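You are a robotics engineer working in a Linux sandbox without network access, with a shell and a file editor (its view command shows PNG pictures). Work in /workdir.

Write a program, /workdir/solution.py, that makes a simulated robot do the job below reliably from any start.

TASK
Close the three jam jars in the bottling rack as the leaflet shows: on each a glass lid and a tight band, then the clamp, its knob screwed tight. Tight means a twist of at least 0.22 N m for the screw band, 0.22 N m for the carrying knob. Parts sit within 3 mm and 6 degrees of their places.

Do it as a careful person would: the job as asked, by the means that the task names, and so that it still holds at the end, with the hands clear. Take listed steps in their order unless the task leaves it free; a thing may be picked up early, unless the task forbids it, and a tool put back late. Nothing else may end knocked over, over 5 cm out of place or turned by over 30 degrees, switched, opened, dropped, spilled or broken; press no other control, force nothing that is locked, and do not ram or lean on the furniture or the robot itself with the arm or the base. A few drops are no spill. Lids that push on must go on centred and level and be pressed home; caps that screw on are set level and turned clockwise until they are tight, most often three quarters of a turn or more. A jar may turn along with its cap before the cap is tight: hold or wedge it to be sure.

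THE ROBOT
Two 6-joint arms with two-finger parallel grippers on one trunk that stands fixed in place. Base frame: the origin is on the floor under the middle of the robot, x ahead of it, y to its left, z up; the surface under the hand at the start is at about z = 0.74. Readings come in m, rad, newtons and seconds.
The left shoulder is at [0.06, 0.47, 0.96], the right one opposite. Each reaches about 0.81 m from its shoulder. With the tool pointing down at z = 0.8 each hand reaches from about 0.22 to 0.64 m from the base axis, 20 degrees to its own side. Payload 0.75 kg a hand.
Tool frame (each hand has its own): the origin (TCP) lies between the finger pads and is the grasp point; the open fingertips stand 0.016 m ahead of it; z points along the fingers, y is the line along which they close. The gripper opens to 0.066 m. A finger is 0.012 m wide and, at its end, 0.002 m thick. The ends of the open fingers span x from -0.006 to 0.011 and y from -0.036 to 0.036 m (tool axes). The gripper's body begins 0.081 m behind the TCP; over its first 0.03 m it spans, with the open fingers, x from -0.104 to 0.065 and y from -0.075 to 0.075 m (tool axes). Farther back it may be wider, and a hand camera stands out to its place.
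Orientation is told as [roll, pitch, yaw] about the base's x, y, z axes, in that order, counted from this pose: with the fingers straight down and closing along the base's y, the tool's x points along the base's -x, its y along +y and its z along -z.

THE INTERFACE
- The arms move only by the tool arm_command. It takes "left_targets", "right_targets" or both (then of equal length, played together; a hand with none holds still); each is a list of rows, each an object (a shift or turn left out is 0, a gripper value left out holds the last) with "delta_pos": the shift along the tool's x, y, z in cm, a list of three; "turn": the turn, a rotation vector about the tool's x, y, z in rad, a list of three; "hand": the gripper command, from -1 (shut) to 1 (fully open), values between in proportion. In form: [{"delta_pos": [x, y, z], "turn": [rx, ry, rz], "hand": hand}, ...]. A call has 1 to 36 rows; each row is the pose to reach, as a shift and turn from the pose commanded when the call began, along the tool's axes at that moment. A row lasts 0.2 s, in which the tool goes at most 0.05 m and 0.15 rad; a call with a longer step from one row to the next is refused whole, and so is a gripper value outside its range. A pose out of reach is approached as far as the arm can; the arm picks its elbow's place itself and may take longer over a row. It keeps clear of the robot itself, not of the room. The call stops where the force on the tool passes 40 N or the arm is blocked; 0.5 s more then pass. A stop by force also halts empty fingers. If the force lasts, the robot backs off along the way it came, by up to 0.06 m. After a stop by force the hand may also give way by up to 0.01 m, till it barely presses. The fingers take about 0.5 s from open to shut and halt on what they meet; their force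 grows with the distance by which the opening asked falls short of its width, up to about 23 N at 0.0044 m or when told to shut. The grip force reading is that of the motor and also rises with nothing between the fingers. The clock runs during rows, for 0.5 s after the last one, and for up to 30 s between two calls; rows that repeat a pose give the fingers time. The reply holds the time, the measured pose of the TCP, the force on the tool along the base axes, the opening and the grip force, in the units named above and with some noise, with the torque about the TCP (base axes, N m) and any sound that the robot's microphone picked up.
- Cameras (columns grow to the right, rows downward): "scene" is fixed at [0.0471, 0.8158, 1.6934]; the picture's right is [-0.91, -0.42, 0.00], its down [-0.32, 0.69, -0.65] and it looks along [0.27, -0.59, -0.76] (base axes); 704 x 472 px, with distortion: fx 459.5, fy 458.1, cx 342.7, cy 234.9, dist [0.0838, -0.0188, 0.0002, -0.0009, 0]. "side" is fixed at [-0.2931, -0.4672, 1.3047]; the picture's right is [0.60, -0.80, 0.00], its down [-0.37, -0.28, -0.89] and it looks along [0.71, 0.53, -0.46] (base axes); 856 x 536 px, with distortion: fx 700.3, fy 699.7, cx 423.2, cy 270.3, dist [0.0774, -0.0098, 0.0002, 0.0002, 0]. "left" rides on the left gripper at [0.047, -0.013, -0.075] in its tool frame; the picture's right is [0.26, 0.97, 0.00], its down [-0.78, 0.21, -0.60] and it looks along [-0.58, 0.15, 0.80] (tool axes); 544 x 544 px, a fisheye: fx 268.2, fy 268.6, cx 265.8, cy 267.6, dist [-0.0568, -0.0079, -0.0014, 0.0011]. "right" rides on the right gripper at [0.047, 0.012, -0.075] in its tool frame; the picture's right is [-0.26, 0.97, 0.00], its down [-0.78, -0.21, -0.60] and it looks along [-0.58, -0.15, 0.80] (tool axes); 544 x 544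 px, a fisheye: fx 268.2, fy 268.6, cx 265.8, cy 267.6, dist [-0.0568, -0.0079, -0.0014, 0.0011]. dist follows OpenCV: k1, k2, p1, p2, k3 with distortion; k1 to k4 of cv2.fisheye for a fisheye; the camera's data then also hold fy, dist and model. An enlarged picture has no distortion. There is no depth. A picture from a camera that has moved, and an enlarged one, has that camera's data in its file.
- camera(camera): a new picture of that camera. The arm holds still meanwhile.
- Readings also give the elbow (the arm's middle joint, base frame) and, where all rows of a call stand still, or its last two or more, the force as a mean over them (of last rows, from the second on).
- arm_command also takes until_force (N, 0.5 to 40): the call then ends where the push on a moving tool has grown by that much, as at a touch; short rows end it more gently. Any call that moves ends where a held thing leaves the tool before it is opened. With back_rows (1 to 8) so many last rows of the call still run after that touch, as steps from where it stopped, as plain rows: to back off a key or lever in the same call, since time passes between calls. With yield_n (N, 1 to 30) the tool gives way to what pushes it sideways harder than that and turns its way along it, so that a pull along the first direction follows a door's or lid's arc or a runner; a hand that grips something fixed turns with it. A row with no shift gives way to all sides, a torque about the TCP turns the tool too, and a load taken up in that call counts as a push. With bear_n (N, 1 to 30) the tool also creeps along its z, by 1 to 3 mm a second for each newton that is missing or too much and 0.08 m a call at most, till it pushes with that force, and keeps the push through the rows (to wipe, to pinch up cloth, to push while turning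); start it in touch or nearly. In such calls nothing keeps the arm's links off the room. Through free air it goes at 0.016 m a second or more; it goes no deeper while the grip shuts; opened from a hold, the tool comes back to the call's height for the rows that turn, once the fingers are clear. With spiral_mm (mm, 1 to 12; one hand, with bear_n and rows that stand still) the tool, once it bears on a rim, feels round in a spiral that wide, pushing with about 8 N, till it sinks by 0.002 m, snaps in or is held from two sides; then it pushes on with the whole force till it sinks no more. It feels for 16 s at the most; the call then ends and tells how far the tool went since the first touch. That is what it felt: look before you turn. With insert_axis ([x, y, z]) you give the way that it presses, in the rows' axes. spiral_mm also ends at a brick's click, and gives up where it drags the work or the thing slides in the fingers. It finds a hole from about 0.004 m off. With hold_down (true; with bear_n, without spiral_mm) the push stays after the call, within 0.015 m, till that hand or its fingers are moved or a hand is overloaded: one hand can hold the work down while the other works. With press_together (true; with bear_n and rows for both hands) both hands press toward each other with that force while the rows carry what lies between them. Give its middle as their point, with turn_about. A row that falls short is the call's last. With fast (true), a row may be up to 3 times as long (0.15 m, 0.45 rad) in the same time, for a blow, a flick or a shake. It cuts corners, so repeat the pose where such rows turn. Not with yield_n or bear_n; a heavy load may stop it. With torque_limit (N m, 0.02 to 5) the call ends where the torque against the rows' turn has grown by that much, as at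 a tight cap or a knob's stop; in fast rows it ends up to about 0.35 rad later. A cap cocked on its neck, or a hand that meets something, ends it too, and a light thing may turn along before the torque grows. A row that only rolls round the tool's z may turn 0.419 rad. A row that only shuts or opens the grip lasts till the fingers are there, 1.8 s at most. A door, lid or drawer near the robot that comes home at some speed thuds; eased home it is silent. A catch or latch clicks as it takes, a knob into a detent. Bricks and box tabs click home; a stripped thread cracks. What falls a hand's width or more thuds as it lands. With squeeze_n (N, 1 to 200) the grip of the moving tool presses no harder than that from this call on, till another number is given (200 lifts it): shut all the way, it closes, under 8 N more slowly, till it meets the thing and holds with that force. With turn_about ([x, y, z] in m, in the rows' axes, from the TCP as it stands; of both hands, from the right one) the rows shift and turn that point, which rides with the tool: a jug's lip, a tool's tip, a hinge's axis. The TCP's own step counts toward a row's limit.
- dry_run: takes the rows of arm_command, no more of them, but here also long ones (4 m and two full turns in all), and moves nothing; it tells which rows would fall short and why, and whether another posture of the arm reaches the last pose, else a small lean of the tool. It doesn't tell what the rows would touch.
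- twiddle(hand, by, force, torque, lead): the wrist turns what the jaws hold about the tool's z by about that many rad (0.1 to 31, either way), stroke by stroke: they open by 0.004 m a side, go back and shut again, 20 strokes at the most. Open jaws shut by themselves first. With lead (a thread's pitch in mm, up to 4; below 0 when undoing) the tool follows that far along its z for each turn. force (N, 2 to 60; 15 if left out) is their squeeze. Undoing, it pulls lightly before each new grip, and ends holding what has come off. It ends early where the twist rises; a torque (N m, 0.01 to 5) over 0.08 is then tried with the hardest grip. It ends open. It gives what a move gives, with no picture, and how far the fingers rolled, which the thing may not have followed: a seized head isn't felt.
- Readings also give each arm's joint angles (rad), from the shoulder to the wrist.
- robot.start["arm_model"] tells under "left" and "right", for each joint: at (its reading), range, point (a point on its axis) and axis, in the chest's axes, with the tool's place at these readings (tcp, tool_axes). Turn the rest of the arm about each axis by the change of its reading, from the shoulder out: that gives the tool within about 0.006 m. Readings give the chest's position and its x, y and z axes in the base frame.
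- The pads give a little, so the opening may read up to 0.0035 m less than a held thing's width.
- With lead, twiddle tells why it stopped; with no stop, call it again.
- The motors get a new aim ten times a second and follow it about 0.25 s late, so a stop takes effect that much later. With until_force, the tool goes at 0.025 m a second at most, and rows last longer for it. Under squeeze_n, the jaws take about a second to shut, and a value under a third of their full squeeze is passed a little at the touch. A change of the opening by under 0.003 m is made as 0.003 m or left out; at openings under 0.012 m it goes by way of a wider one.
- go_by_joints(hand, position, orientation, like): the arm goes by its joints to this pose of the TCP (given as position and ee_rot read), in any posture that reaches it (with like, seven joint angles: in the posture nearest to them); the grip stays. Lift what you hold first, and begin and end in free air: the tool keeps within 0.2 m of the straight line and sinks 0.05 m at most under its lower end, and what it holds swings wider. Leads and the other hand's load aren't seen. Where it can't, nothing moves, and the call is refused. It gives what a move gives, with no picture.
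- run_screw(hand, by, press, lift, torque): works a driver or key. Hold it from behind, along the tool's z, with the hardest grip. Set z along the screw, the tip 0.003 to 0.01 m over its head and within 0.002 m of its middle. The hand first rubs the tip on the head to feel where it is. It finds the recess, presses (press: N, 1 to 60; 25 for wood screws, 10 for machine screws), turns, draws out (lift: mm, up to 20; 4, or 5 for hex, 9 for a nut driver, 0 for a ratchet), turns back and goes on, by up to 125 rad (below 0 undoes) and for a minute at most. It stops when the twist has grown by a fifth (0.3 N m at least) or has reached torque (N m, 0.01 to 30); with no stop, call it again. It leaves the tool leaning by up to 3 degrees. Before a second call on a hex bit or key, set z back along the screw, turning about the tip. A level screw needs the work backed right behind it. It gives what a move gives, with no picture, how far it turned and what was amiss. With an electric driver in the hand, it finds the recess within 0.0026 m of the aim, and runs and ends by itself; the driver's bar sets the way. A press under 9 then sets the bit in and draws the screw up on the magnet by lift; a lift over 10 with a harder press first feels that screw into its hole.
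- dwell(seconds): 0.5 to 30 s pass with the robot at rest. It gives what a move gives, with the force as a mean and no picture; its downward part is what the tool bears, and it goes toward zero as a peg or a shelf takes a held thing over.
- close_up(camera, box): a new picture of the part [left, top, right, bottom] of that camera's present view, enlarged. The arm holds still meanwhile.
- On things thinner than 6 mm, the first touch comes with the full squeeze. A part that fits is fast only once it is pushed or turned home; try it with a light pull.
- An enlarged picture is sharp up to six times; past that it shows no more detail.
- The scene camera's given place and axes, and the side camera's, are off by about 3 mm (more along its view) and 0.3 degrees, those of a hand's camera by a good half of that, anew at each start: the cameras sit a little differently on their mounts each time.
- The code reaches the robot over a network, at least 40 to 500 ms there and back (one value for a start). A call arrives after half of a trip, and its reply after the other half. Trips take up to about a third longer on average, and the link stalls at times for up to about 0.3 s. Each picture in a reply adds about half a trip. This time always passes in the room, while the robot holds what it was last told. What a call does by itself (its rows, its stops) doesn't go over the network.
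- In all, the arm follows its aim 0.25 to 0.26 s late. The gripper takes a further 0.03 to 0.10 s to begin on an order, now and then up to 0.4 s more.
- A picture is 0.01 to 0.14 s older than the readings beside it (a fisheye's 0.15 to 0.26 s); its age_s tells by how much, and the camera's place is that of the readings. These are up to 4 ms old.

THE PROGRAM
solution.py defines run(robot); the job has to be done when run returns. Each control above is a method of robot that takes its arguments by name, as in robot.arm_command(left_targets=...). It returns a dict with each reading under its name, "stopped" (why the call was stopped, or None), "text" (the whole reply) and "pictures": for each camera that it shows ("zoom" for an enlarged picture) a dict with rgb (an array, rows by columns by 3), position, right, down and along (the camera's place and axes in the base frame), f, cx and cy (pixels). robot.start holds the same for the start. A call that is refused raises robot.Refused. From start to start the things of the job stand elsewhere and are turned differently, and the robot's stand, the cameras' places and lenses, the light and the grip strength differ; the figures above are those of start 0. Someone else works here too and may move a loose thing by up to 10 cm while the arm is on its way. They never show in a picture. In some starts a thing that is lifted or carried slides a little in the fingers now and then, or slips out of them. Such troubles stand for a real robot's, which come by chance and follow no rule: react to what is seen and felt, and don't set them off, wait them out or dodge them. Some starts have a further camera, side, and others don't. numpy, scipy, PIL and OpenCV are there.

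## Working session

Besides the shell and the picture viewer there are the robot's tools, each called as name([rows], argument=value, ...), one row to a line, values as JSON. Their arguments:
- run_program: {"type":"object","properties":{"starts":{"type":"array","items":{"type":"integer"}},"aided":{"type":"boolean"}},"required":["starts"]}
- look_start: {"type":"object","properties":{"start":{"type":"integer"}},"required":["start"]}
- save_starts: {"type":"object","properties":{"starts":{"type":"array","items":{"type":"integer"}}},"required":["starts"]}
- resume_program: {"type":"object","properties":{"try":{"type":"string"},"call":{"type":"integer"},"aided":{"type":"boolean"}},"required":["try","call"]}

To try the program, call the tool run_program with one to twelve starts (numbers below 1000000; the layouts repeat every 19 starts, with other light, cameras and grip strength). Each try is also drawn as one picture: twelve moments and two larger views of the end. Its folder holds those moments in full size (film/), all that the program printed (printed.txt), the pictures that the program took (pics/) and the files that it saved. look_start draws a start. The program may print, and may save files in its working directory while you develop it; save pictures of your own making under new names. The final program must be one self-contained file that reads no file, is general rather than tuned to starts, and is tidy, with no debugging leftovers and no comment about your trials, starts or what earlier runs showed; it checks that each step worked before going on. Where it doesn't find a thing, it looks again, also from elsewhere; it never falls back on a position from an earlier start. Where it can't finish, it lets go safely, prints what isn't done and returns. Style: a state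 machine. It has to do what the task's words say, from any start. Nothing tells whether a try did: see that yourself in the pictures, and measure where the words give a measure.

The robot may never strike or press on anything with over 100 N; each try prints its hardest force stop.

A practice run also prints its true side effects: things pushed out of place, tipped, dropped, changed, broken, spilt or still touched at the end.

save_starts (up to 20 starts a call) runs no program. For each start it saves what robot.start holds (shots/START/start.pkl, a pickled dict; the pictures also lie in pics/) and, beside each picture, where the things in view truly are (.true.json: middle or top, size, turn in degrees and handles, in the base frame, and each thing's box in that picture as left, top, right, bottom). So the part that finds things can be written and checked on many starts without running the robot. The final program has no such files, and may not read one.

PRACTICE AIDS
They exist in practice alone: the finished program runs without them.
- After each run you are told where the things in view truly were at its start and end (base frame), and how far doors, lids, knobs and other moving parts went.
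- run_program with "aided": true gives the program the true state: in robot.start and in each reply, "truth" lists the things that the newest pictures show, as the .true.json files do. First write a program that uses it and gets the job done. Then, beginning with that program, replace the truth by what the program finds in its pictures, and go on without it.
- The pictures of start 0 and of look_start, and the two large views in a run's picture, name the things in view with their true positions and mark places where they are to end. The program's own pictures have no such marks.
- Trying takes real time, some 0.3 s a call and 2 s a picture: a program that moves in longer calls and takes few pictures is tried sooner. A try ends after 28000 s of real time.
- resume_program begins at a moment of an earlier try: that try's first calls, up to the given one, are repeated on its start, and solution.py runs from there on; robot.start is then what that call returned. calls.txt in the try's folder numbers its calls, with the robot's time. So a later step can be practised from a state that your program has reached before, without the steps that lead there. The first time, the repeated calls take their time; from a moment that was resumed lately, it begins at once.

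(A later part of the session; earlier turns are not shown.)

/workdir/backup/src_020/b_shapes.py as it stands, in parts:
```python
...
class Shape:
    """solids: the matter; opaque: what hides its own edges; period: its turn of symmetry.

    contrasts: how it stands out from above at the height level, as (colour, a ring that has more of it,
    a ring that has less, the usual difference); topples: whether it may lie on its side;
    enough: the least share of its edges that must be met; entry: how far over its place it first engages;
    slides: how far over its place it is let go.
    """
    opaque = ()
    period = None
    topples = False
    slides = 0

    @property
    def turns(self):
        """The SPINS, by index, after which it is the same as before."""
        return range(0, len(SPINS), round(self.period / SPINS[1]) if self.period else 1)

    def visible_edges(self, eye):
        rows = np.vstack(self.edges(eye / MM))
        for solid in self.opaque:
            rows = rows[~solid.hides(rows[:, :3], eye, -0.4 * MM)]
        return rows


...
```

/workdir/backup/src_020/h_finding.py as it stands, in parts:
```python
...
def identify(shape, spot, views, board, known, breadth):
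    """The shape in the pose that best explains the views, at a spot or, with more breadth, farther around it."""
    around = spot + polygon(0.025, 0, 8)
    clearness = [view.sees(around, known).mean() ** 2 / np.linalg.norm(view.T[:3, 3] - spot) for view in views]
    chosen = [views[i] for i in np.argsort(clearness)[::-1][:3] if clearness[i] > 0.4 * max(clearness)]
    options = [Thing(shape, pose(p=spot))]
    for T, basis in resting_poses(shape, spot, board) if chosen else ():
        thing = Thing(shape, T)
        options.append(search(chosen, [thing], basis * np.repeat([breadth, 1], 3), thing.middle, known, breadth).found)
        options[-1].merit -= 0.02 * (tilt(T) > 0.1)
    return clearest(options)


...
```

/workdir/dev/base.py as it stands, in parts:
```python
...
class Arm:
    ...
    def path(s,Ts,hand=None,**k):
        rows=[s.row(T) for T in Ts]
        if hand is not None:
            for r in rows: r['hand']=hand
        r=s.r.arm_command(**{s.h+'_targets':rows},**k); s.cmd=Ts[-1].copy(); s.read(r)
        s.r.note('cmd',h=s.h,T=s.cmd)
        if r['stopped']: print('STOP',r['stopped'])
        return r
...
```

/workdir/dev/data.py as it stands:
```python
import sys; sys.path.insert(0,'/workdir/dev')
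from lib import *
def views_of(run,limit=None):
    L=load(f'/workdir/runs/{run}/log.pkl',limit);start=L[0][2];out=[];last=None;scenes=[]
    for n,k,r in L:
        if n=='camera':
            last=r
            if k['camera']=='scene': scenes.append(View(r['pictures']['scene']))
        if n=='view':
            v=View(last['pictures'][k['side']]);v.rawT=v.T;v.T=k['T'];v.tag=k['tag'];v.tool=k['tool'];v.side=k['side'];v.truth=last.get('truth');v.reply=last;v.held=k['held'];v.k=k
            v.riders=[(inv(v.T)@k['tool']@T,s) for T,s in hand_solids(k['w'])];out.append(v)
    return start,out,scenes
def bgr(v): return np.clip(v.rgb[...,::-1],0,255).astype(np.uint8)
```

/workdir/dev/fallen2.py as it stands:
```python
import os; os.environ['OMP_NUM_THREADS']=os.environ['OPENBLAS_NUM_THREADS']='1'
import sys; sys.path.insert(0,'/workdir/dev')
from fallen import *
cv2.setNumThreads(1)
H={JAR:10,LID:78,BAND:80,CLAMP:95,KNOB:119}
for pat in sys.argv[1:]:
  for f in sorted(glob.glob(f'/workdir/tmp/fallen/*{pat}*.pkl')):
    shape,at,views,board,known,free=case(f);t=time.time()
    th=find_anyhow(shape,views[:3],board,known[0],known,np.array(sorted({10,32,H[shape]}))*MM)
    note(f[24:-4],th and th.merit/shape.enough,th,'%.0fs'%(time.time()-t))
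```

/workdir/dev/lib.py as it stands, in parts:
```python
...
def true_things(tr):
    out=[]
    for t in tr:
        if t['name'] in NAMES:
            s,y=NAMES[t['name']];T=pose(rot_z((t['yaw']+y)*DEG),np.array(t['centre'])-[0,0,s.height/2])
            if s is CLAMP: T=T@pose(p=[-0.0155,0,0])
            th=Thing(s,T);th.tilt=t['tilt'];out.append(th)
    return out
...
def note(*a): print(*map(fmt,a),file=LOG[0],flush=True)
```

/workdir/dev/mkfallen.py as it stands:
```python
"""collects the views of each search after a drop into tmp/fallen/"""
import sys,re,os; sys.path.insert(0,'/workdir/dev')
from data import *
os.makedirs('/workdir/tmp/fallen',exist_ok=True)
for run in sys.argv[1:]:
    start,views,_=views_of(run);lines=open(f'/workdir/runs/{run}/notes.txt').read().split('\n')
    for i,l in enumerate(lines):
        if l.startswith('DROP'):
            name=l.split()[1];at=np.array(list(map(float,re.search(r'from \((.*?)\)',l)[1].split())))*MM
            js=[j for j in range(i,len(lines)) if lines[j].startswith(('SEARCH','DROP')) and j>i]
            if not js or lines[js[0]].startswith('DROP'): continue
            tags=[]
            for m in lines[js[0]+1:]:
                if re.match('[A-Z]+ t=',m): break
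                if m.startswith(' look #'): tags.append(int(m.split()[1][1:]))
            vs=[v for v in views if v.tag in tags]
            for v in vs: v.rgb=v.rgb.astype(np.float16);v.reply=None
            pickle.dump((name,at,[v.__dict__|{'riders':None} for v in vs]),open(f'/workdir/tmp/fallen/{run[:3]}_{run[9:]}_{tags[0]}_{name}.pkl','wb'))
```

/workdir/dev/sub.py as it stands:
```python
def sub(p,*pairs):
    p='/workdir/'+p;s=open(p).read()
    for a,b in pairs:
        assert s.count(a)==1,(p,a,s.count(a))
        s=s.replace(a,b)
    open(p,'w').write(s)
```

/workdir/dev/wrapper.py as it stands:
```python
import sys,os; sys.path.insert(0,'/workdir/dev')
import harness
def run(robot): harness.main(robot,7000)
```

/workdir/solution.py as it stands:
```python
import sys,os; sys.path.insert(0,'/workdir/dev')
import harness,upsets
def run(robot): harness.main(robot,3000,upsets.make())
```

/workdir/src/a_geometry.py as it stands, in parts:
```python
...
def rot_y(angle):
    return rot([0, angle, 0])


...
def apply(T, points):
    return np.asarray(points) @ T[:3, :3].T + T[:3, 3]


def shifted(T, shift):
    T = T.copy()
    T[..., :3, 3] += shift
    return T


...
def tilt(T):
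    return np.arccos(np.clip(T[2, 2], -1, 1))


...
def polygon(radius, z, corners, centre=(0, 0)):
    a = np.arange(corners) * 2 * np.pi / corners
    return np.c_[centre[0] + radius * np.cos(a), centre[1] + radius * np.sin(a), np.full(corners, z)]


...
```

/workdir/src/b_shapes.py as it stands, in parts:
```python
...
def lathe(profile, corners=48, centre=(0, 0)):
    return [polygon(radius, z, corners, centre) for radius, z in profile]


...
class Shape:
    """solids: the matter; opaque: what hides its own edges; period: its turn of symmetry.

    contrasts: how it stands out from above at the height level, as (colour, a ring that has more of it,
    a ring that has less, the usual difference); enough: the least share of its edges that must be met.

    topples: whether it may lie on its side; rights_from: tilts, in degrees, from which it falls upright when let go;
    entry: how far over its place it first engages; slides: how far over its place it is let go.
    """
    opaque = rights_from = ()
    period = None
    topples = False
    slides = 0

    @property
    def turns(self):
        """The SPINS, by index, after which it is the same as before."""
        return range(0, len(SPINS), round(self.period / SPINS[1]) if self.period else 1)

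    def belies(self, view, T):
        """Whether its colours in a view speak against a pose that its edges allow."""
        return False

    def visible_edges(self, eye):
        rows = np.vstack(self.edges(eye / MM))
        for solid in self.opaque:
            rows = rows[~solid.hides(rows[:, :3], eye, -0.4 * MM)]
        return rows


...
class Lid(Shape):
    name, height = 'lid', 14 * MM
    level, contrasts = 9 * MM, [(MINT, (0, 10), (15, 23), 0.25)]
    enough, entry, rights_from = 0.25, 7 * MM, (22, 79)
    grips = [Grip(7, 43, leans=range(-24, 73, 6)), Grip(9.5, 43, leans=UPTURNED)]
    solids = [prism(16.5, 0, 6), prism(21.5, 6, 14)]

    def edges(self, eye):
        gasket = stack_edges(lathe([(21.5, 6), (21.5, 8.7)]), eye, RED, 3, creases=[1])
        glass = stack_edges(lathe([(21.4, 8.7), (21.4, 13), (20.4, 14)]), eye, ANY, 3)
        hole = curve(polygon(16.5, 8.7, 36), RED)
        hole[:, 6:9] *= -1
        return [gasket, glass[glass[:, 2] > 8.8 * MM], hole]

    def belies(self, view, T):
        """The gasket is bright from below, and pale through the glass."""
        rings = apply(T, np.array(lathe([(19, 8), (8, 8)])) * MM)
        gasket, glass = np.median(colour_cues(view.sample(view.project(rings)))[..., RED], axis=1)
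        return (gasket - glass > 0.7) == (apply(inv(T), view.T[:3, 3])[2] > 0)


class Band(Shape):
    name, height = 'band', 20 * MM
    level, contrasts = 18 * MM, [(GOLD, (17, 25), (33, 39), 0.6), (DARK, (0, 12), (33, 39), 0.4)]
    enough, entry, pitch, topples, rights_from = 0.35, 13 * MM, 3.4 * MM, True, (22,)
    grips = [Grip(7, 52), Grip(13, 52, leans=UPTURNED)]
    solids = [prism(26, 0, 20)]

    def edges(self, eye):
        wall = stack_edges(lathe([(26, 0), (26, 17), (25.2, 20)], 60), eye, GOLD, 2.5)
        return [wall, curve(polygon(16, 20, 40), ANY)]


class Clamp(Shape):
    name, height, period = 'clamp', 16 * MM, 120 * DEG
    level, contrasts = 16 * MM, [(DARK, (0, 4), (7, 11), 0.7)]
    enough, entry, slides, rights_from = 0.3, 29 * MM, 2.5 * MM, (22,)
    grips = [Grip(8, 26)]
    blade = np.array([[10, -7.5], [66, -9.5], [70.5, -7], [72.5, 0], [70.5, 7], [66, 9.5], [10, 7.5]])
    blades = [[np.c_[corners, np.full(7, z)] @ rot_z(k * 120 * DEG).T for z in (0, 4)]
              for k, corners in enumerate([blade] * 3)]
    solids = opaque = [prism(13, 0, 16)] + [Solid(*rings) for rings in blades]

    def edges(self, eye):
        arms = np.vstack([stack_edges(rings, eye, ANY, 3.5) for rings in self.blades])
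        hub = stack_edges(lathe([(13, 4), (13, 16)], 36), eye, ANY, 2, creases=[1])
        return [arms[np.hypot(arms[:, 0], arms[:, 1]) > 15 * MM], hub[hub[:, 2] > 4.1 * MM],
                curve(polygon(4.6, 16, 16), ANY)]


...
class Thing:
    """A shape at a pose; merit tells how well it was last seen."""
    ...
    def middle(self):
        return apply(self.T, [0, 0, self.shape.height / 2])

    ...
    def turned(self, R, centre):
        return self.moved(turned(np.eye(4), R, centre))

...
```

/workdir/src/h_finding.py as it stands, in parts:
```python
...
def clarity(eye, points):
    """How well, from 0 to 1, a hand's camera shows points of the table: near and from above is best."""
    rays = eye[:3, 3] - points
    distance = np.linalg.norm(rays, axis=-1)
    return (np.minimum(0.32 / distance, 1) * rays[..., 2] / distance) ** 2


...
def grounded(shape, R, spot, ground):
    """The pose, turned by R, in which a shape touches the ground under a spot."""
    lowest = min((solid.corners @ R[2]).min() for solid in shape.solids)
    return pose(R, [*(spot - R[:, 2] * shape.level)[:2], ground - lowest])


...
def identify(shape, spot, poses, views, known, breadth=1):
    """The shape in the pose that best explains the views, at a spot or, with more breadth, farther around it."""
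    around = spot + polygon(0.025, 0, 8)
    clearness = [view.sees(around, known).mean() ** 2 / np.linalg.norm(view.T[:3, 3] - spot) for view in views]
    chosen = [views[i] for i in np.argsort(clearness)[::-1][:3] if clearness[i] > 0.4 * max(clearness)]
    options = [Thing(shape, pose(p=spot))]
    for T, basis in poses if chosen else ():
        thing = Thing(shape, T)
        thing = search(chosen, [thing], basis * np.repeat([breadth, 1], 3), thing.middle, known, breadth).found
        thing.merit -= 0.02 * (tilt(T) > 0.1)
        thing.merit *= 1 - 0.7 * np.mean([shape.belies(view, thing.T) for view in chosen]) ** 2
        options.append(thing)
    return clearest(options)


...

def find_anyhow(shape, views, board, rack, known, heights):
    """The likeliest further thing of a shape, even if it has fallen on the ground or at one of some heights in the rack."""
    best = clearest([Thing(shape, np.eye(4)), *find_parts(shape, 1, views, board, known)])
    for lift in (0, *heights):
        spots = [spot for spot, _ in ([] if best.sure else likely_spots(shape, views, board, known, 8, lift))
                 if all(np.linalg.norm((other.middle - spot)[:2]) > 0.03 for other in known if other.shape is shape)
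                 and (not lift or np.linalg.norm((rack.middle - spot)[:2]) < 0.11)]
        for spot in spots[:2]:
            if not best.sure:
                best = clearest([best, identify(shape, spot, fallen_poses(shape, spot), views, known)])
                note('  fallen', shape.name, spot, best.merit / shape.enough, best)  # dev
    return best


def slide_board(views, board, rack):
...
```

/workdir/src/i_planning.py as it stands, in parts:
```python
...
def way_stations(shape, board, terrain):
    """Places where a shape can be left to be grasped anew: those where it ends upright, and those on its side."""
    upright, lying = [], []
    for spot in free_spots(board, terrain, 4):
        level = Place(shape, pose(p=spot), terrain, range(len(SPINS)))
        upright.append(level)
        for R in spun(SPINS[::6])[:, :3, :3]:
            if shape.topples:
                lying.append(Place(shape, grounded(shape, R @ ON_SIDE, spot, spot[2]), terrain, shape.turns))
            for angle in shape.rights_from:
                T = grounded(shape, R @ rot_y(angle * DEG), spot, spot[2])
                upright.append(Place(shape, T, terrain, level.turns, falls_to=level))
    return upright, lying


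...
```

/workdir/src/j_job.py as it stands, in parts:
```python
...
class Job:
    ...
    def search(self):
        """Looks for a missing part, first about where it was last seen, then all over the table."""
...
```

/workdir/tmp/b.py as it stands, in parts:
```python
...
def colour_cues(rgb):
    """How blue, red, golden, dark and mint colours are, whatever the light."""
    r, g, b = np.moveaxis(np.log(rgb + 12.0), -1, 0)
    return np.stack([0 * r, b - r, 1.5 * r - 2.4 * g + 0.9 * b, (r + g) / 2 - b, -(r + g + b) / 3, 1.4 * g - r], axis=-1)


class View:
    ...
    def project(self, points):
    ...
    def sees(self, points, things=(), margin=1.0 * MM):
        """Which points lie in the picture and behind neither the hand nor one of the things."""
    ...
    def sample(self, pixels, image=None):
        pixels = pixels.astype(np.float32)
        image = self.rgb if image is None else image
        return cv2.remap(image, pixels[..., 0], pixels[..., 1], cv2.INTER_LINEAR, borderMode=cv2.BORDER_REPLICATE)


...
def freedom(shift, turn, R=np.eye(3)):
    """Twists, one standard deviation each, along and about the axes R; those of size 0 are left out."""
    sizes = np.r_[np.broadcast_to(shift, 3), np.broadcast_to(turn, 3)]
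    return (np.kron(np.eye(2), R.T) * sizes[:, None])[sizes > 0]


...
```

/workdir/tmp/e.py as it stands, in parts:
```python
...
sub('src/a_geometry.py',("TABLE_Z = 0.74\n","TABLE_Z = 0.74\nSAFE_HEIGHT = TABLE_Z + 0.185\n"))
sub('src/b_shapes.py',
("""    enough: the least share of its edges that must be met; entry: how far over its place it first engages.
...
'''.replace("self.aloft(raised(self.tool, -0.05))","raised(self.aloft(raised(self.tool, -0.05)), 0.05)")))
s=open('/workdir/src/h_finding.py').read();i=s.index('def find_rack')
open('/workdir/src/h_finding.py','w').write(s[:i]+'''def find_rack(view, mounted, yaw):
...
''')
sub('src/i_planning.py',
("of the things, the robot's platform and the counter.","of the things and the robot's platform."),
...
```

```bash
cd /workdir; for s in 0 3 1 4; do echo == $s; grep "UPSET\|SETBACK\| route\|fallen" runs/021_start$s/notes.txt | cut -c1-165 | head -32; done
```

```text
== 0
 route jar(354 194 783) t15 <err(-2.7 -1.1 1.2) t16 y-0.0> 1.08 left h63 lean36 (469 -50 762)
UPSET FAILED the lid has turned in the fingers
UPSET lid [('(333 118 747)', 180), ('(537 152 759)', 0), ('(377 277 755)', 39)]
 route lid(335 121 747) t0 <err(-2.1 -1.3 0.1) t180> 0.55 right h7 lean24 (469 -50 830)
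!!! SETBACK the lid does not go down on its seat
!!! SETBACK the lid does not go down on its seat
!!! SETBACK the lid does not go down on its seat
  fallen lid (310 6.0 749) 3.16 lid(310 5.1 749) t177 <err(-0.1 -2.2 2.1) t180>
 route lid(310 5.1 749) t177 <err(-0.1 -2.2 2.1) t180> 3.70 left h10 lean234 (312 15.1 760)
  fallen lid (400 -144 761) 0.13 lid(391 -141 773) t92 <err(77 -151 12.2) t90>
  fallen lid (400 80 761) 0.39 lid(389 77 773) t94 <err(75 67 12.0) t90>
  fallen lid (508 26 771) 0.40 lid(504 34 775) t34 <err(-37 -122 16.0) t0>
  fallen lid (414 32 771) 0.40 lid(504 34 775) t34 <err(-37 -122 16.0) t0>
  fallen lid (488 28 793) 0.40 lid(504 34 775) t34 <err(-37 -122 16.0) t0>
  fallen lid (534 14.0 793) 0.57 lid(542 14.4 805) t68 <err(0.9 -142 46) t0>
  fallen lid (476 -66 839) 0.57 lid(542 14.4 805) t68 <err(0.9 -142 46) t0>
  fallen lid (482 -24 839) 0.57 lid(542 14.4 805) t68 <err(0.9 -142 46) t0>
  fallen lid (400 -144 761) 0.13 lid(391 -141 773) t92 <err(77 -151 12.2) t90>
  fallen lid (364 -224 749) 0.49 lid(366 -223 743) t4 <err(52 -233 -17.6) t90>
  fallen lid (416 32 771) 0.49 lid(366 -223 743) t4 <err(52 -233 -17.6) t90>
  fallen lid (510 28 771) 0.49 lid(366 -223 743) t4 <err(52 -233 -17.6) t90>
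  fallen lid (506 -104 793) 0.49 lid(366 -223 743) t4 <err(52 -233 -17.6) t90>
  fallen lid (478 -66 839) 0.49 lid(366 -223 743) t4 <err(52 -233 -17.6) t90>
  fallen lid (484 -24 839) 0.49 lid(366 -223 743) t4 <err(52 -233 -17.6) t90>
  fallen lid (562 -330 749) 0.59 lid(558 -340 760) t104 <err(244 -350 -0.7) t90>
  fallen lid (596 -328 750) 0.59 lid(558 -340 760) t104 <err(244 -350 -0.7) t90>
  fallen lid (486 -30 839) 0.59 lid(558 -340 760) t104 <err(244 -350 -0.7) t90>
  fallen lid (452 -68 839) 0.59 lid(558 -340 760) t104 <err(244 -350 -0.7) t90>
!!! SETBACK a lid is not to be seen
  fallen lid (310 8.0 749) 1.66 lid(314 9.3 759) t82 <err(-0.1 -1.0 -1.8) t90>
 route lid(314 9.3 759) t82 <err(-0.1 -1.0 -1.8) t90> 1.94 left h7 lean42 (470 -49 830)
!!! SETBACK the lid lies otherwise than it seemed
== 3
 route jar(623 406 788) t0 <err(1.5 -0.0 -1.2) t0 y2.1> 0.03 left h63 lean0 (459 155 762)
UPSET lid [('(622 294 759)', 0), ('(338 373 747)', 0), ('(354 279 747)', 0)]
 route lid(349 280 747) t0 <err(-0.2 0.4 -0.3) t0> 0.02 left h7 lean0 (459 155 830)
UPSET band [('(347 -78 750)', 0), ('(383 -201 757)', 18), ('(367 95 757)', 163)]
  fallen band (362 98 763) 1.35 band(363 97 753) t167 <err(1.0 0.6 -4.4) t163>
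 route band(363 97 753) t167 <err(1.0 0.6 -4.4) t163> 5.82 left h13 lean222 (300 209 766)
 route band(300 218 766) t91 <err(-3.0 2.3 -0.3) t90> 2.13 left h7 lean48 (459 155 832)
UPSET knob [('(455 -95 769)', 180)]
 route knob(447 -92 767) t0 <err(-2.7 1.8 -2.1) t180> 0.93 left h21 lean30 (491 102 871)
!!! SETBACK the knob is not where it was
  fallen knob (448 -94 778) 2.15 knob(451 -93 769) t177 <err(0.4 0.7 0.3) t180>
 route knob(451 -93 769) t177 <err(0.4 0.7 0.3) t180> 5.00 right h28 lean144 (300 101 758)
 route knob(300 118 758) t90 <err(-3.8 0.4 -0.2) t90> 2.09 left h21 lean48 (491 103 871)
!!! SETBACK the knob lies otherwise than it seemed
 route knob(303 118 756) t97 <err(-0.8 0.5 -1.8) t90> 3.92 left h21 lean54 (491 102 871)
== 1
 route jar(549 248 789) t0 <err(1.8 0.0 0.2) t0 y-0.7> 0.06 left h63 lean6 (463 50 762)
UPSET lid [('(359 154 747)', 0), ('(306 -2.0 747)', 0), ('(355 296 747)', 0)]
 route lid(303 -4.9 747) t0 <err(-1.3 1.5 -0.3) t0> 0.07 left h7 lean6 (463 50 830)
UPSET band [('(449 -151 762)', 0), ('(333 -170 750)', 0), ('(198 107 750)', 180)]
  fallen band (198 108 758) 1.31 band(195 107 750) t177 <err(-1.1 4.0 0.3) t180>
 route band(195 107 750) t177 <err(-1.1 4.0 0.3) t180> inf
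!!! SETBACK no hand can get at the band
  fallen band (198 106 758) 1.49 band(196 105 747) t173 <err(-0.1 2.8 -2.8) t180>
 route band(196 105 747) t173 <err(-0.1 2.8 -2.8) t180> inf
!!! SETBACK no hand can get at the band
 route band(196 106 750) t0 <err(-0.3 3.5 -0.2) t180> inf
!!! SETBACK no hand can get at the band
  fallen band (198 106 758) 1.30 band(196 106 744) t173 <err(-0.9 3.1 -5.9) t180>
 route band(196 106 744) t173 <err(-0.9 3.1 -5.9) t180> inf
!!! SETBACK no hand can get at the band
  fallen band (200 104 758) 1.40 band(198 105 749) t175 <err(1.4 2.8 -1.0) t180>
 route band(198 105 749) t175 <err(1.4 2.8 -1.0) t180> inf
!!! SETBACK no hand can get at the band
  fallen band (198 106 758) 1.28 band(197 106 747) t176 <err(0.6 3.2 -2.8) t180>
  fallen band (354 244 758) 1.28 band(197 106 747) t176 <err(0.6 3.2 -2.8) t180>
  fallen band (474 -8.0 802) 1.28 band(197 106 747) t176 <err(0.6 3.2 -2.8) t180>
  fallen band (446 52 850) 1.28 band(197 106 747) t176 <err(0.6 3.2 -2.8) t180>
  fallen band (416 60 850) 1.28 band(197 106 747) t176 <err(0.6 3.2 -2.8) t180>
  fallen band (200 106 758) 1.28 band(197 106 747) t176 <err(0.7 3.0 -3.0) t180>
  fallen band (360 -134 759) 1.28 band(197 106 747) t176 <err(0.7 3.0 -3.0) t180>
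  fallen band (474 -8.0 802) 1.28 band(197 106 747) t176 <err(0.7 3.0 -3.0) t180>
  fallen band (466 60 850) 1.28 band(197 106 747) t176 <err(0.7 3.0 -3.0) t180>
  fallen band (452 -98 850) 1.28 band(197 106 747) t176 <err(0.7 3.0 -3.0) t180>
  fallen band (200 106 758) 1.28 band(197 106 747) t176 <err(0.7 3.0 -3.0) t180>
  fallen band (360 -138 759) 1.28 band(197 106 747) t176 <err(0.7 3.0 -3.0) t180>
  fallen band (474 -8.0 802) 1.28 band(197 106 747) t176 <err(0.7 3.0 -3.0) t180>
  fallen band (464 58 850) 1.28 band(197 106 747) t176 <err(0.7 3.0 -3.0) t180>
== 4
 route jar(527 267 790) t0 <err(0.1 0.3 0.6) t0 y-1.5> 0.08 left h63 lean6 (467 56 762)
CANNOT UPSET
 route lid(425 152 759) t0 <err(-0.6 0.4 -0.3) t0> 0.09 left h7 lean6 (467 55 830)
UPSET band [('(335 -133 750)', 0), ('(454 -184 762)', 180), ('(349 -250 750)', 0)]
  fallen band (456 -182 770) 1.63 band(457 -182 759) t174 <err(0.0 -0.2 -2.8) t180>
 route band(457 -182 759) t174 <err(0.0 -0.2 -2.8) t180> 5.22 right h13 lean222 (419 -161 778)
 route band(427 -166 778) t90 <err(-1.3 -4.1 -0.2) t88> 2.14 right h7 lean48 (467 55 832)
UPSET knob [('(431 -195 769)', 180)]
  fallen knob (434 -194 778) 2.36 knob(434 -194 768) t178 <err(0.3 -0.8 -1.2) t180>
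 route knob(434 -194 768) t178 <err(0.3 -0.8 -1.2) t180> 5.55 right h28 lean222 (406 -174 770)
 route knob(423 -173 770) t90 <err(-0.2 0.4 -0.3) t90> 2.43 right h21 lean54 (498 1.3 871)
```

```bash
cd /workdir; cat > t.py <<'E'
import sys; sys.path.insert(0,'/workdir/dev')
from sub import sub
sub('src/b_shapes.py',
("enough, entry, rights_from = 0.25, 7 * MM, (22, 79)","enough, entry = 0.25, 7 * MM"),
("enough, entry, pitch, topples, rights_from = 0.35, 13 * MM, 3.4 * MM, True, (22,)","enough, entry, pitch = 0.35, 13 * MM, 3.4 * MM"),
("enough, entry, slides, rights_from = 0.3, 29 * MM, 2.5 * MM, (22,)","enough, entry, slides, rests_on_side = 0.3, 29 * MM, 2.5 * MM, False"),
("    topples: whether it may lie on its side; rights_from: tilts, in degrees, from which it falls upright when let go;\n",
 "    topples: whether it falls over, rather than back, when tilted; rests_on_side: whether it can be left so;\n"),
('''    opaque = rights_from = ()
    period = None
    topples = False
''','''    opaque = ()
    period = None
    topples, rests_on_side = False, True
'''))
sub('src/i_planning.py',
("            if shape.topples:\n","            if shape.rests_on_side:\n"),
('''            for angle in shape.rights_from:
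                T = grounded(shape, R @ rot_y(angle * DEG), spot, spot[2])
''','''            if not shape.topples:
                T = grounded(shape, R @ rot_y(22 * DEG), spot, spot[2])
'''))
E
python3 t.py; grep -A14 "UPSET FAILED" runs/021_start0/notes.txt | cut -c1-160;  grep -A10 "UPSET knob" runs/021_start3/notes.txt | cut -c1-160; grep "cand band.*t180" runs/021_start[134]/notes.txt | cut -c1-130| sort -k7 -r | head -8
```

```text
UPSET FAILED the lid has turned in the fingers
UPSET lid [('(333 118 747)', 180), ('(537 152 759)', 0), ('(377 277 755)', 39)]
SEARCH t=260 #103
 look #105 (0.0 0.4 0.1 1.1 -0.6 -0.6)  rack n276 q0.43 x1 board n106 q0.61 x1
 look #107 (-0.6 -0.2 0.2 0.1 0.6 -2.8)  rack n239 q0.47 x0 board n102 q0.56 x10
 look #109 (-0.2 0.1 0.3 -1.4 -0.8 2.0)  rack n409 q0.44 x1 board n74 q0.70 x8
  cand lid (334 120 749) 0.91 0.46 lid(335 121 747) t0 <err(-2.1 -1.3 0.1) t180>
CHOOSE t=271 #109
 route lid(335 121 747) t0 <err(-2.1 -1.3 0.1) t180> 0.55 right h7 lean24 (469 -50 830)
APPROACH t=271 #109
 look #112 (-0.8 -0.3 -1.2 1.4 0.6 -2.5)  rack n57 q0.43 x4 board n42 q0.49 x6
  measure n138 q0.52 x0.1 (-0.1 0.6 -0.6 2.3 0.8 0.0) lid(335 121 746) t0 <err(-2.1 -0.7 -0.5) t180>
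GRASP t=289 #112
  settle (-0.4 -0.2 -0.8) #114
  down (1.0 0.5 1.6) (2.4 6.0 5.0)
UPSET knob [('(455 -95 769)', 180)]
SEARCH t=639 #223
 look #225 (0.3 0.2 0.1 1.4 0.4 -0.3)  rack n149 q0.53 x0 board n72 q0.71 x2
 look #227 (-0.3 0.1 -0.5 -0.2 1.6 0.2)  rack n364 q0.48 x1 board n99 q0.72 x2
 look #229 (-0.2 -0.1 -0.0 0.2 0.1 -0.2)  rack n447 q0.49 x1 board n114 q0.69 x2
  cand knob (446 -92 778) 0.73 0.46 knob(447 -92 767) t0 <err(-2.7 1.8 -2.1) t180>
CHOOSE t=654 #229
 route knob(447 -92 767) t0 <err(-2.7 1.8 -2.1) t180> 0.93 left h21 lean30 (491 102 871)
APPROACH t=654 #229
 look #232 (0.7 0.0 -0.7 -1.2 1.1 -0.4)  rack n35 q0.55 x0 board n53 q0.73 x2
  measure n67 q0.22 x1.1 (0.6 1.8 1.0 23 15.8 -33) knob(448 -90 768) t2 <err(-2.2 3.6 -1.1) t180>
runs/021_start4/notes.txt:  cand band (460 -184 770) 0.74 0.44 band(457 -182 761) t0 <err(-0.2 0.1 -1.3) t180>
runs/021_start1/notes.txt:  cand band (202 106 758) 0.68 0.40 band(197 105 750) t0 <err(0.8 2.7 -0.2) t180>
runs/021_start1/notes.txt:  cand band (204 104 758) 0.65 0.42 band(198 105 750) t0 <err(1.2 2.3 -0.1) t180>
runs/021_start1/notes.txt:  cand band (204 104 758) 0.65 0.42 band(198 105 750) t0 <err(1.2 2.3 -0.1) t180>
runs/021_start1/notes.txt:  cand band (202 110 758) 0.64 0.46 band(196 106 750) t0 <err(-0.3 3.5 -0.2) t180>
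runs/021_start1/notes.txt:  cand band (204 104 758) 0.64 0.37 band(198 106 751) t0 <err(1.2 2.9 0.6) t180>
runs/021_start1/notes.txt:  cand band (204 108 758) 0.63 0.44 band(197 105 750) t0 <err(0.5 2.9 0.1) t180>
runs/021_start1/notes.txt:  cand band (204 108 758) 0.63 0.42 band(197 106 750) t0 <err(0.9 3.3 -0.1) t180>
```

```bash
cd /workdir; cat > dev/gasket.py <<'E'
import sys; sys.path.insert(0,'/workdir/dev')
from data import *
import collections
for run in sys.argv[1:]:
    S=collections.defaultdict(list)
    start,views,_=views_of(run)
    for v in views[3:]:
        tr=true_things(v.truth);rk=[t for t in tr if t.shape is RACK]
        if not rk: continue
        off=Thing(RACK,v.k['rack']).middle-rk[0].middle
        for t in tr:
            if t.shape is LID and t.tilt in(0,180) and t.middle[2]<.8 and clarity(v.T,t.middle)>.3 and np.linalg.norm(v.T[:3,3]-t.middle)>.2 and v.sees(t.middle+polygon(.02,0,8),[o for o in tr if o is not t and o.shape is not BOARD]).all():
                T=shifted(t.T,off)
                c=colour_cues(v.sample(v.project(apply(T,np.array(lathe([(r,8) for r in (8,17,19,21)]))*MM))))[...,RED]
                S[t.tilt>90].append((np.median(c[2])-np.median(c[0]),np.percentile(c[1:].max(0)-c[0],35)))
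    print(run,{k:(len(a),np.percentile(a,[0,10,50,90,100],axis=0).T.round(2).tolist()) for k,a in S.items()});del views
E
timeout 570 python3 dev/gasket.py $(cd runs; ls -d 021* 020*)
```

```text
020_start381 {False: (53, [[0.26, 0.27, 0.31, 0.34, 0.36], [0.26, 0.27, 0.31, 0.33, 0.34]])}
020_start383 {False: (46, [[0.24, 0.28, 0.35, 0.4, 0.41], [0.19, 0.3, 0.37, 0.39, 0.4]])}
020_start384 {False: (105, [[0.1, 0.25, 0.31, 0.36, 0.39], [0.02, 0.25, 0.3, 0.35, 0.37]])}
020_start390 {False: (63, [[0.16, 0.2, 0.25, 0.33, 0.36], [0.15, 0.21, 0.26, 0.35, 0.37]])}
020_start397 {False: (64, [[0.31, 0.34, 0.38, 0.4, 0.42], [0.33, 0.35, 0.38, 0.41, 0.43]])}
020_start398 {False: (140, [[0.16, 0.29, 0.33, 0.38, 0.42], [0.2, 0.29, 0.33, 0.38, 0.42]]), True: (20, [[0.79, 0.83, 0.9, 0.97, 0.99], [0.63, 0.68, 0.85, 0.95, 0.98]])}
021_start0 {False: (36, [[-0.01, 0.02, 0.2, 0.29, 0.33], [-0.02, 0.01, 0.2, 0.31, 0.35]]), True: (6, [[0.57, 0.58, 0.63, 0.7, 0.73], [0.69, 0.69, 0.77, 0.82, 0.84]])}
021_start1 {False: (95, [[0.26, 0.3, 0.35, 0.38, 0.41], [0.27, 0.31, 0.34, 0.37, 0.39]])}
021_start3 {False: (31, [[0.18, 0.32, 0.36, 0.4, 0.42], [0.15, 0.31, 0.34, 0.37, 0.41]])}
021_start4 {False: (12, [[0.29, 0.29, 0.32, 0.35, 0.35], [0.28, 0.28, 0.32, 0.34, 0.35]])}
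```

```bash
cd /workdir; cat > t.py <<'E'
import sys; sys.path.insert(0,'/workdir/dev')
from sub import sub
sub('src/b_shapes.py',("gasket - glass > 0.7","gasket - glass > 0.53"))
sub('src/h_finding.py',
('''        thing = search(chosen, [thing], basis * np.repeat([breadth, 1], 3), thing.middle, known, breadth).found
        thing.merit -= 0.02 * (tilt(T) > 0.1)
        thing.merit *= 1 - 0.7 * np.mean([shape.belies(view, thing.T) for view in chosen]) ** 2
        options.append(thing)
''','''        options.append(search(chosen, [thing], basis * np.repeat([breadth, 1], 3), thing.middle, known, breadth).found)
        options[-1].merit -= 0.02 * (tilt(T) > 0.1)
'''),
('''  # dev
    return best
''','''  # dev
    return right_way_up(best, views, known)
'''),
('''def find_anyhow(''','''def right_way_up(thing, views, known):
    """The thing as it is or turned over, whichever the views bear out better."""
    other = thing.turned(rot(thing.T[:3, 0] * np.pi), thing.middle)
    other = identify(thing.shape, thing.middle, [(other.T, freedom(2 * MM, 3 * DEG))], views, known)
    note('  either', thing.merit, thing, other.merit, other)  # dev
    views = [view for view in views if view.sees(thing.middle[None], known).all()]
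    return max(thing, other, key=lambda way: way.merit * 0.7 ** sum(way.shape.belies(view, way.T) for view in views))


def find_anyhow('''))
sub('dev/mkfallen.py',("if l.startswith('DROP'):","if l.startswith(('DROP','UPSET ')) and 'FAILED' not in l:"),
("at=np.array(list(map(float,re.search(r'from \\((.*?)\\)',l)[1].split())))*MM","at=np.array(list(map(float,re.search(r'from \\((.*?)\\)',l)[1].split())))*MM if 'from' in l else np.array([.3,0,.8])"))
E
python3 t.py; python3 dev/mkfallen.py 021_start{0,1,3,4}; (timeout 560 python3 dev/fallen2.py 021_ 383_8 383_7 > tmp/f1.txt &  timeout 560 python3 dev/fallen2.py 384_501 398_502 383_258 383_432 390_169 390_67 381_137 397_454 390_708 > tmp/f2.txt; wait); cat tmp/f1.txt tmp/f2.txt | grep -v "cand\|fallen" | sed 's/<err[^>]*) t/<t/g'
```

```text
  either 0.67 lid(335 121 747) t0 <t180> 0.70 lid(335 121 749) t178 <t180>
0_105_lid 2.79 lid(335 121 749) t178 <t180> 3s
  either 0.65 band(308 3.2 750) t0 <t0> 0.48 band(308 3.4 748) t179 <t0>
0_355_band 1.84 band(308 3.2 750) t0 <t0> 4s
  either 0.80 knob(324 114 755) t176 <t180> 0.54 knob(324 114 748) t5 <t180>
0_415_knob 2.30 knob(324 114 755) t176 <t180> 75s
  either 0.46 band(195 107 750) t177 <t180> 0.39 band(195 106 751) t5 <t180>
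1_159_band 1.30 band(195 107 750) t177 <t180> 14s
  either 0.43 lid(303 -4.9 747) t0 <t0> 0.38 lid(303 -4.9 748) t179 <t0>
1_98_lid 1.72 lid(303 -4.9 747) t0 <t0> 2s
  either 0.47 band(363 97 753) t167 <t163> 0.41 band(363 96 752) t13 <t163>
3_153_band 1.35 band(363 97 753) t167 <t163> 16s
  either 0.46 knob(447 -92 767) t0 <t180> 0.79 knob(450 -93 768) t180 <t180>
3_225_knob 2.25 knob(450 -93 768) t180 <t180> 10s
  either 0.48 lid(349 280 747) t0 <t0> 0.47 lid(349 281 746) t179 <t0>
3_94_lid 1.92 lid(349 280 747) t0 <t0> 3s
  either 0.57 band(457 -182 759) t174 <t180> 0.54 band(456 -184 754) t9 <t180>
4_127_band 1.63 band(457 -182 759) t174 <t180> 21s
  either 0.83 knob(434 -194 768) t178 <t180> 0.66 knob(433 -194 758) t3 <t180>
4_202_knob 2.36 knob(434 -194 768) t178 <t180> 74s
  either 0.79 knob(301 -1.3 757) t0 <t0> 0.58 knob(301 -1.8 766) t175 <t0>
383_849_knob 2.25 knob(301 -1.3 757) t0 <t0> 7s
  either 0.82 knob(329 92 756) t179 <t180> 0.46 knob(329 92 750) t3 <t180>
383_875_knob 2.36 knob(329 92 756) t179 <t180> 61s
  either 0.55 clamp(305 -1.1 748) t0 <t0 y-0.1> 0.38 clamp(305 -1.3 738) t179 <t0 y-0.2>
383_735_clamp 1.84 clamp(305 -1.1 748) t0 <t0 y-0.1> 3s
  either 0.54 clamp(304 -0.2 748) t0 <t0 y-0.3> 0.39 clamp(305 0.1 739) t179 <t0 y-0.5>
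383_762_clamp 1.79 clamp(304 -0.2 748) t0 <t0 y-0.3> 4s
  either 0.47 lid(386 -31 756) t22 <t151> 0.52 lid(384 -31 757) t160 <t151>
384_501_lid 2.09 lid(384 -31 757) t160 <t151> 4s
  either 0.73 lid(473 114 759) t0 <t180> 0.76 lid(474 114 761) t178 <t180>
398_502_lid 3.04 lid(474 114 761) t178 <t180> 2s
  either 0.45 lid(433 402 759) t0 <t0> 0.39 lid(433 403 760) t179 <t0>
383_258_lid 1.80 lid(433 402 759) t0 <t0> 3s
  either 0.63 band(523 -36 761) t0 <t0> 0.49 band(523 -37 759) t179 <t0>
383_432_band 1.81 band(523 -36 761) t0 <t0> 3s
  either 0.32 jar(345 88 764) t99 <t90> 0.16 jar(344 90 764) t79 <t90>
390_169_jar 1.34 jar(345 88 764) t99 <t90> 7s
  either 0.33 jar(298 34 764) t91 <t90> 0.20 jar(295 34 764) t87 <t90>
390_67_jar 1.36 jar(298 34 764) t91 <t90> 10s
  either 0.43 jar(469 221 789) t0 <t0 y-0.8> 0.20 jar(470 219 788) t175 <t0 y-0.3>
381_137_jar 1.81 jar(469 221 789) t0 <t0 y-0.8> 8s
  either 0.39 lid(491 246 759) t0 <t0> 0.37 lid(490 246 760) t176 <t0>
397_454_lid 1.57 lid(491 246 759) t0 <t0> 2s
  either 0.62 band(514 -124 782) t28 <t26> 0.43 band(513 -124 781) t154 <t26>
390_708_band 1.77 band(514 -124 782) t28 <t26> 25s
```

```bash
cd /workdir; for r in 017_start21 017_start26 017_start32 019_start381 019_start387 019_start393 019_start394 014_start319; do echo == $r; grep " route\|not where it was" runs/$r/notes.txt | grep -m1 -B1 -A1 "not where" | grep route | sed 's/<err[^>]*>//' | cut -c1-100; done; cp dev/wrapper.py solution.py
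```

```text
== 017_start21
 route jar(600 282 789) t0  0.24 left h63 lean12 (557 103 762)
 route jar(590 348 789) t0  0.24 left h63 lean12 (556 103 762)
== 017_start26
 route jar(459 261 789) t0  0.32 left h63 lean18 (556 96 762)
 route jar(554 253 789) t0  0.32 left h63 lean18 (556 95 762)
== 017_start32
 route clamp(647 -142 762) t0  1.83 right h8 lean30 (301 9.9 740)
 route clamp(590 -130 760) t0  1.42 right h8 lean12 (302 9.7 740)
== 019_start381
 route lid(304 -5.2 747) t0  0.06 right h7 lean6 (462 -58 830)
 route lid(279 -76 747) t0  0.14 right h7 lean12 (462 -58 830)
== 019_start387
 route jar(653 198 789) t0  0.47 left h63 lean18 (466 158 762)
 route jar(640 145 789) t0  0.58 left h63 lean24 (466 158 762)
== 019_start393
 route jar(398 245 789) t0  0.33 left h63 lean18 (555 100 762)
 route jar(426 231 790) t0  0.33 left h63 lean18 (554 99 762)
== 019_start394
 route lid(511 322 759) t0  0.29 left h7 lean12 (551 109 830)
 route lid(549 264 759) t0  0.28 left h7 lean12 (550 109 830)
== 014_start319
 route lid(659 95 759) t0  0.87 left h7 lean36 (465 -52 830)
 route lid(593 137 759) t0  0.62 left h7 lean30 (466 -53 830)
```

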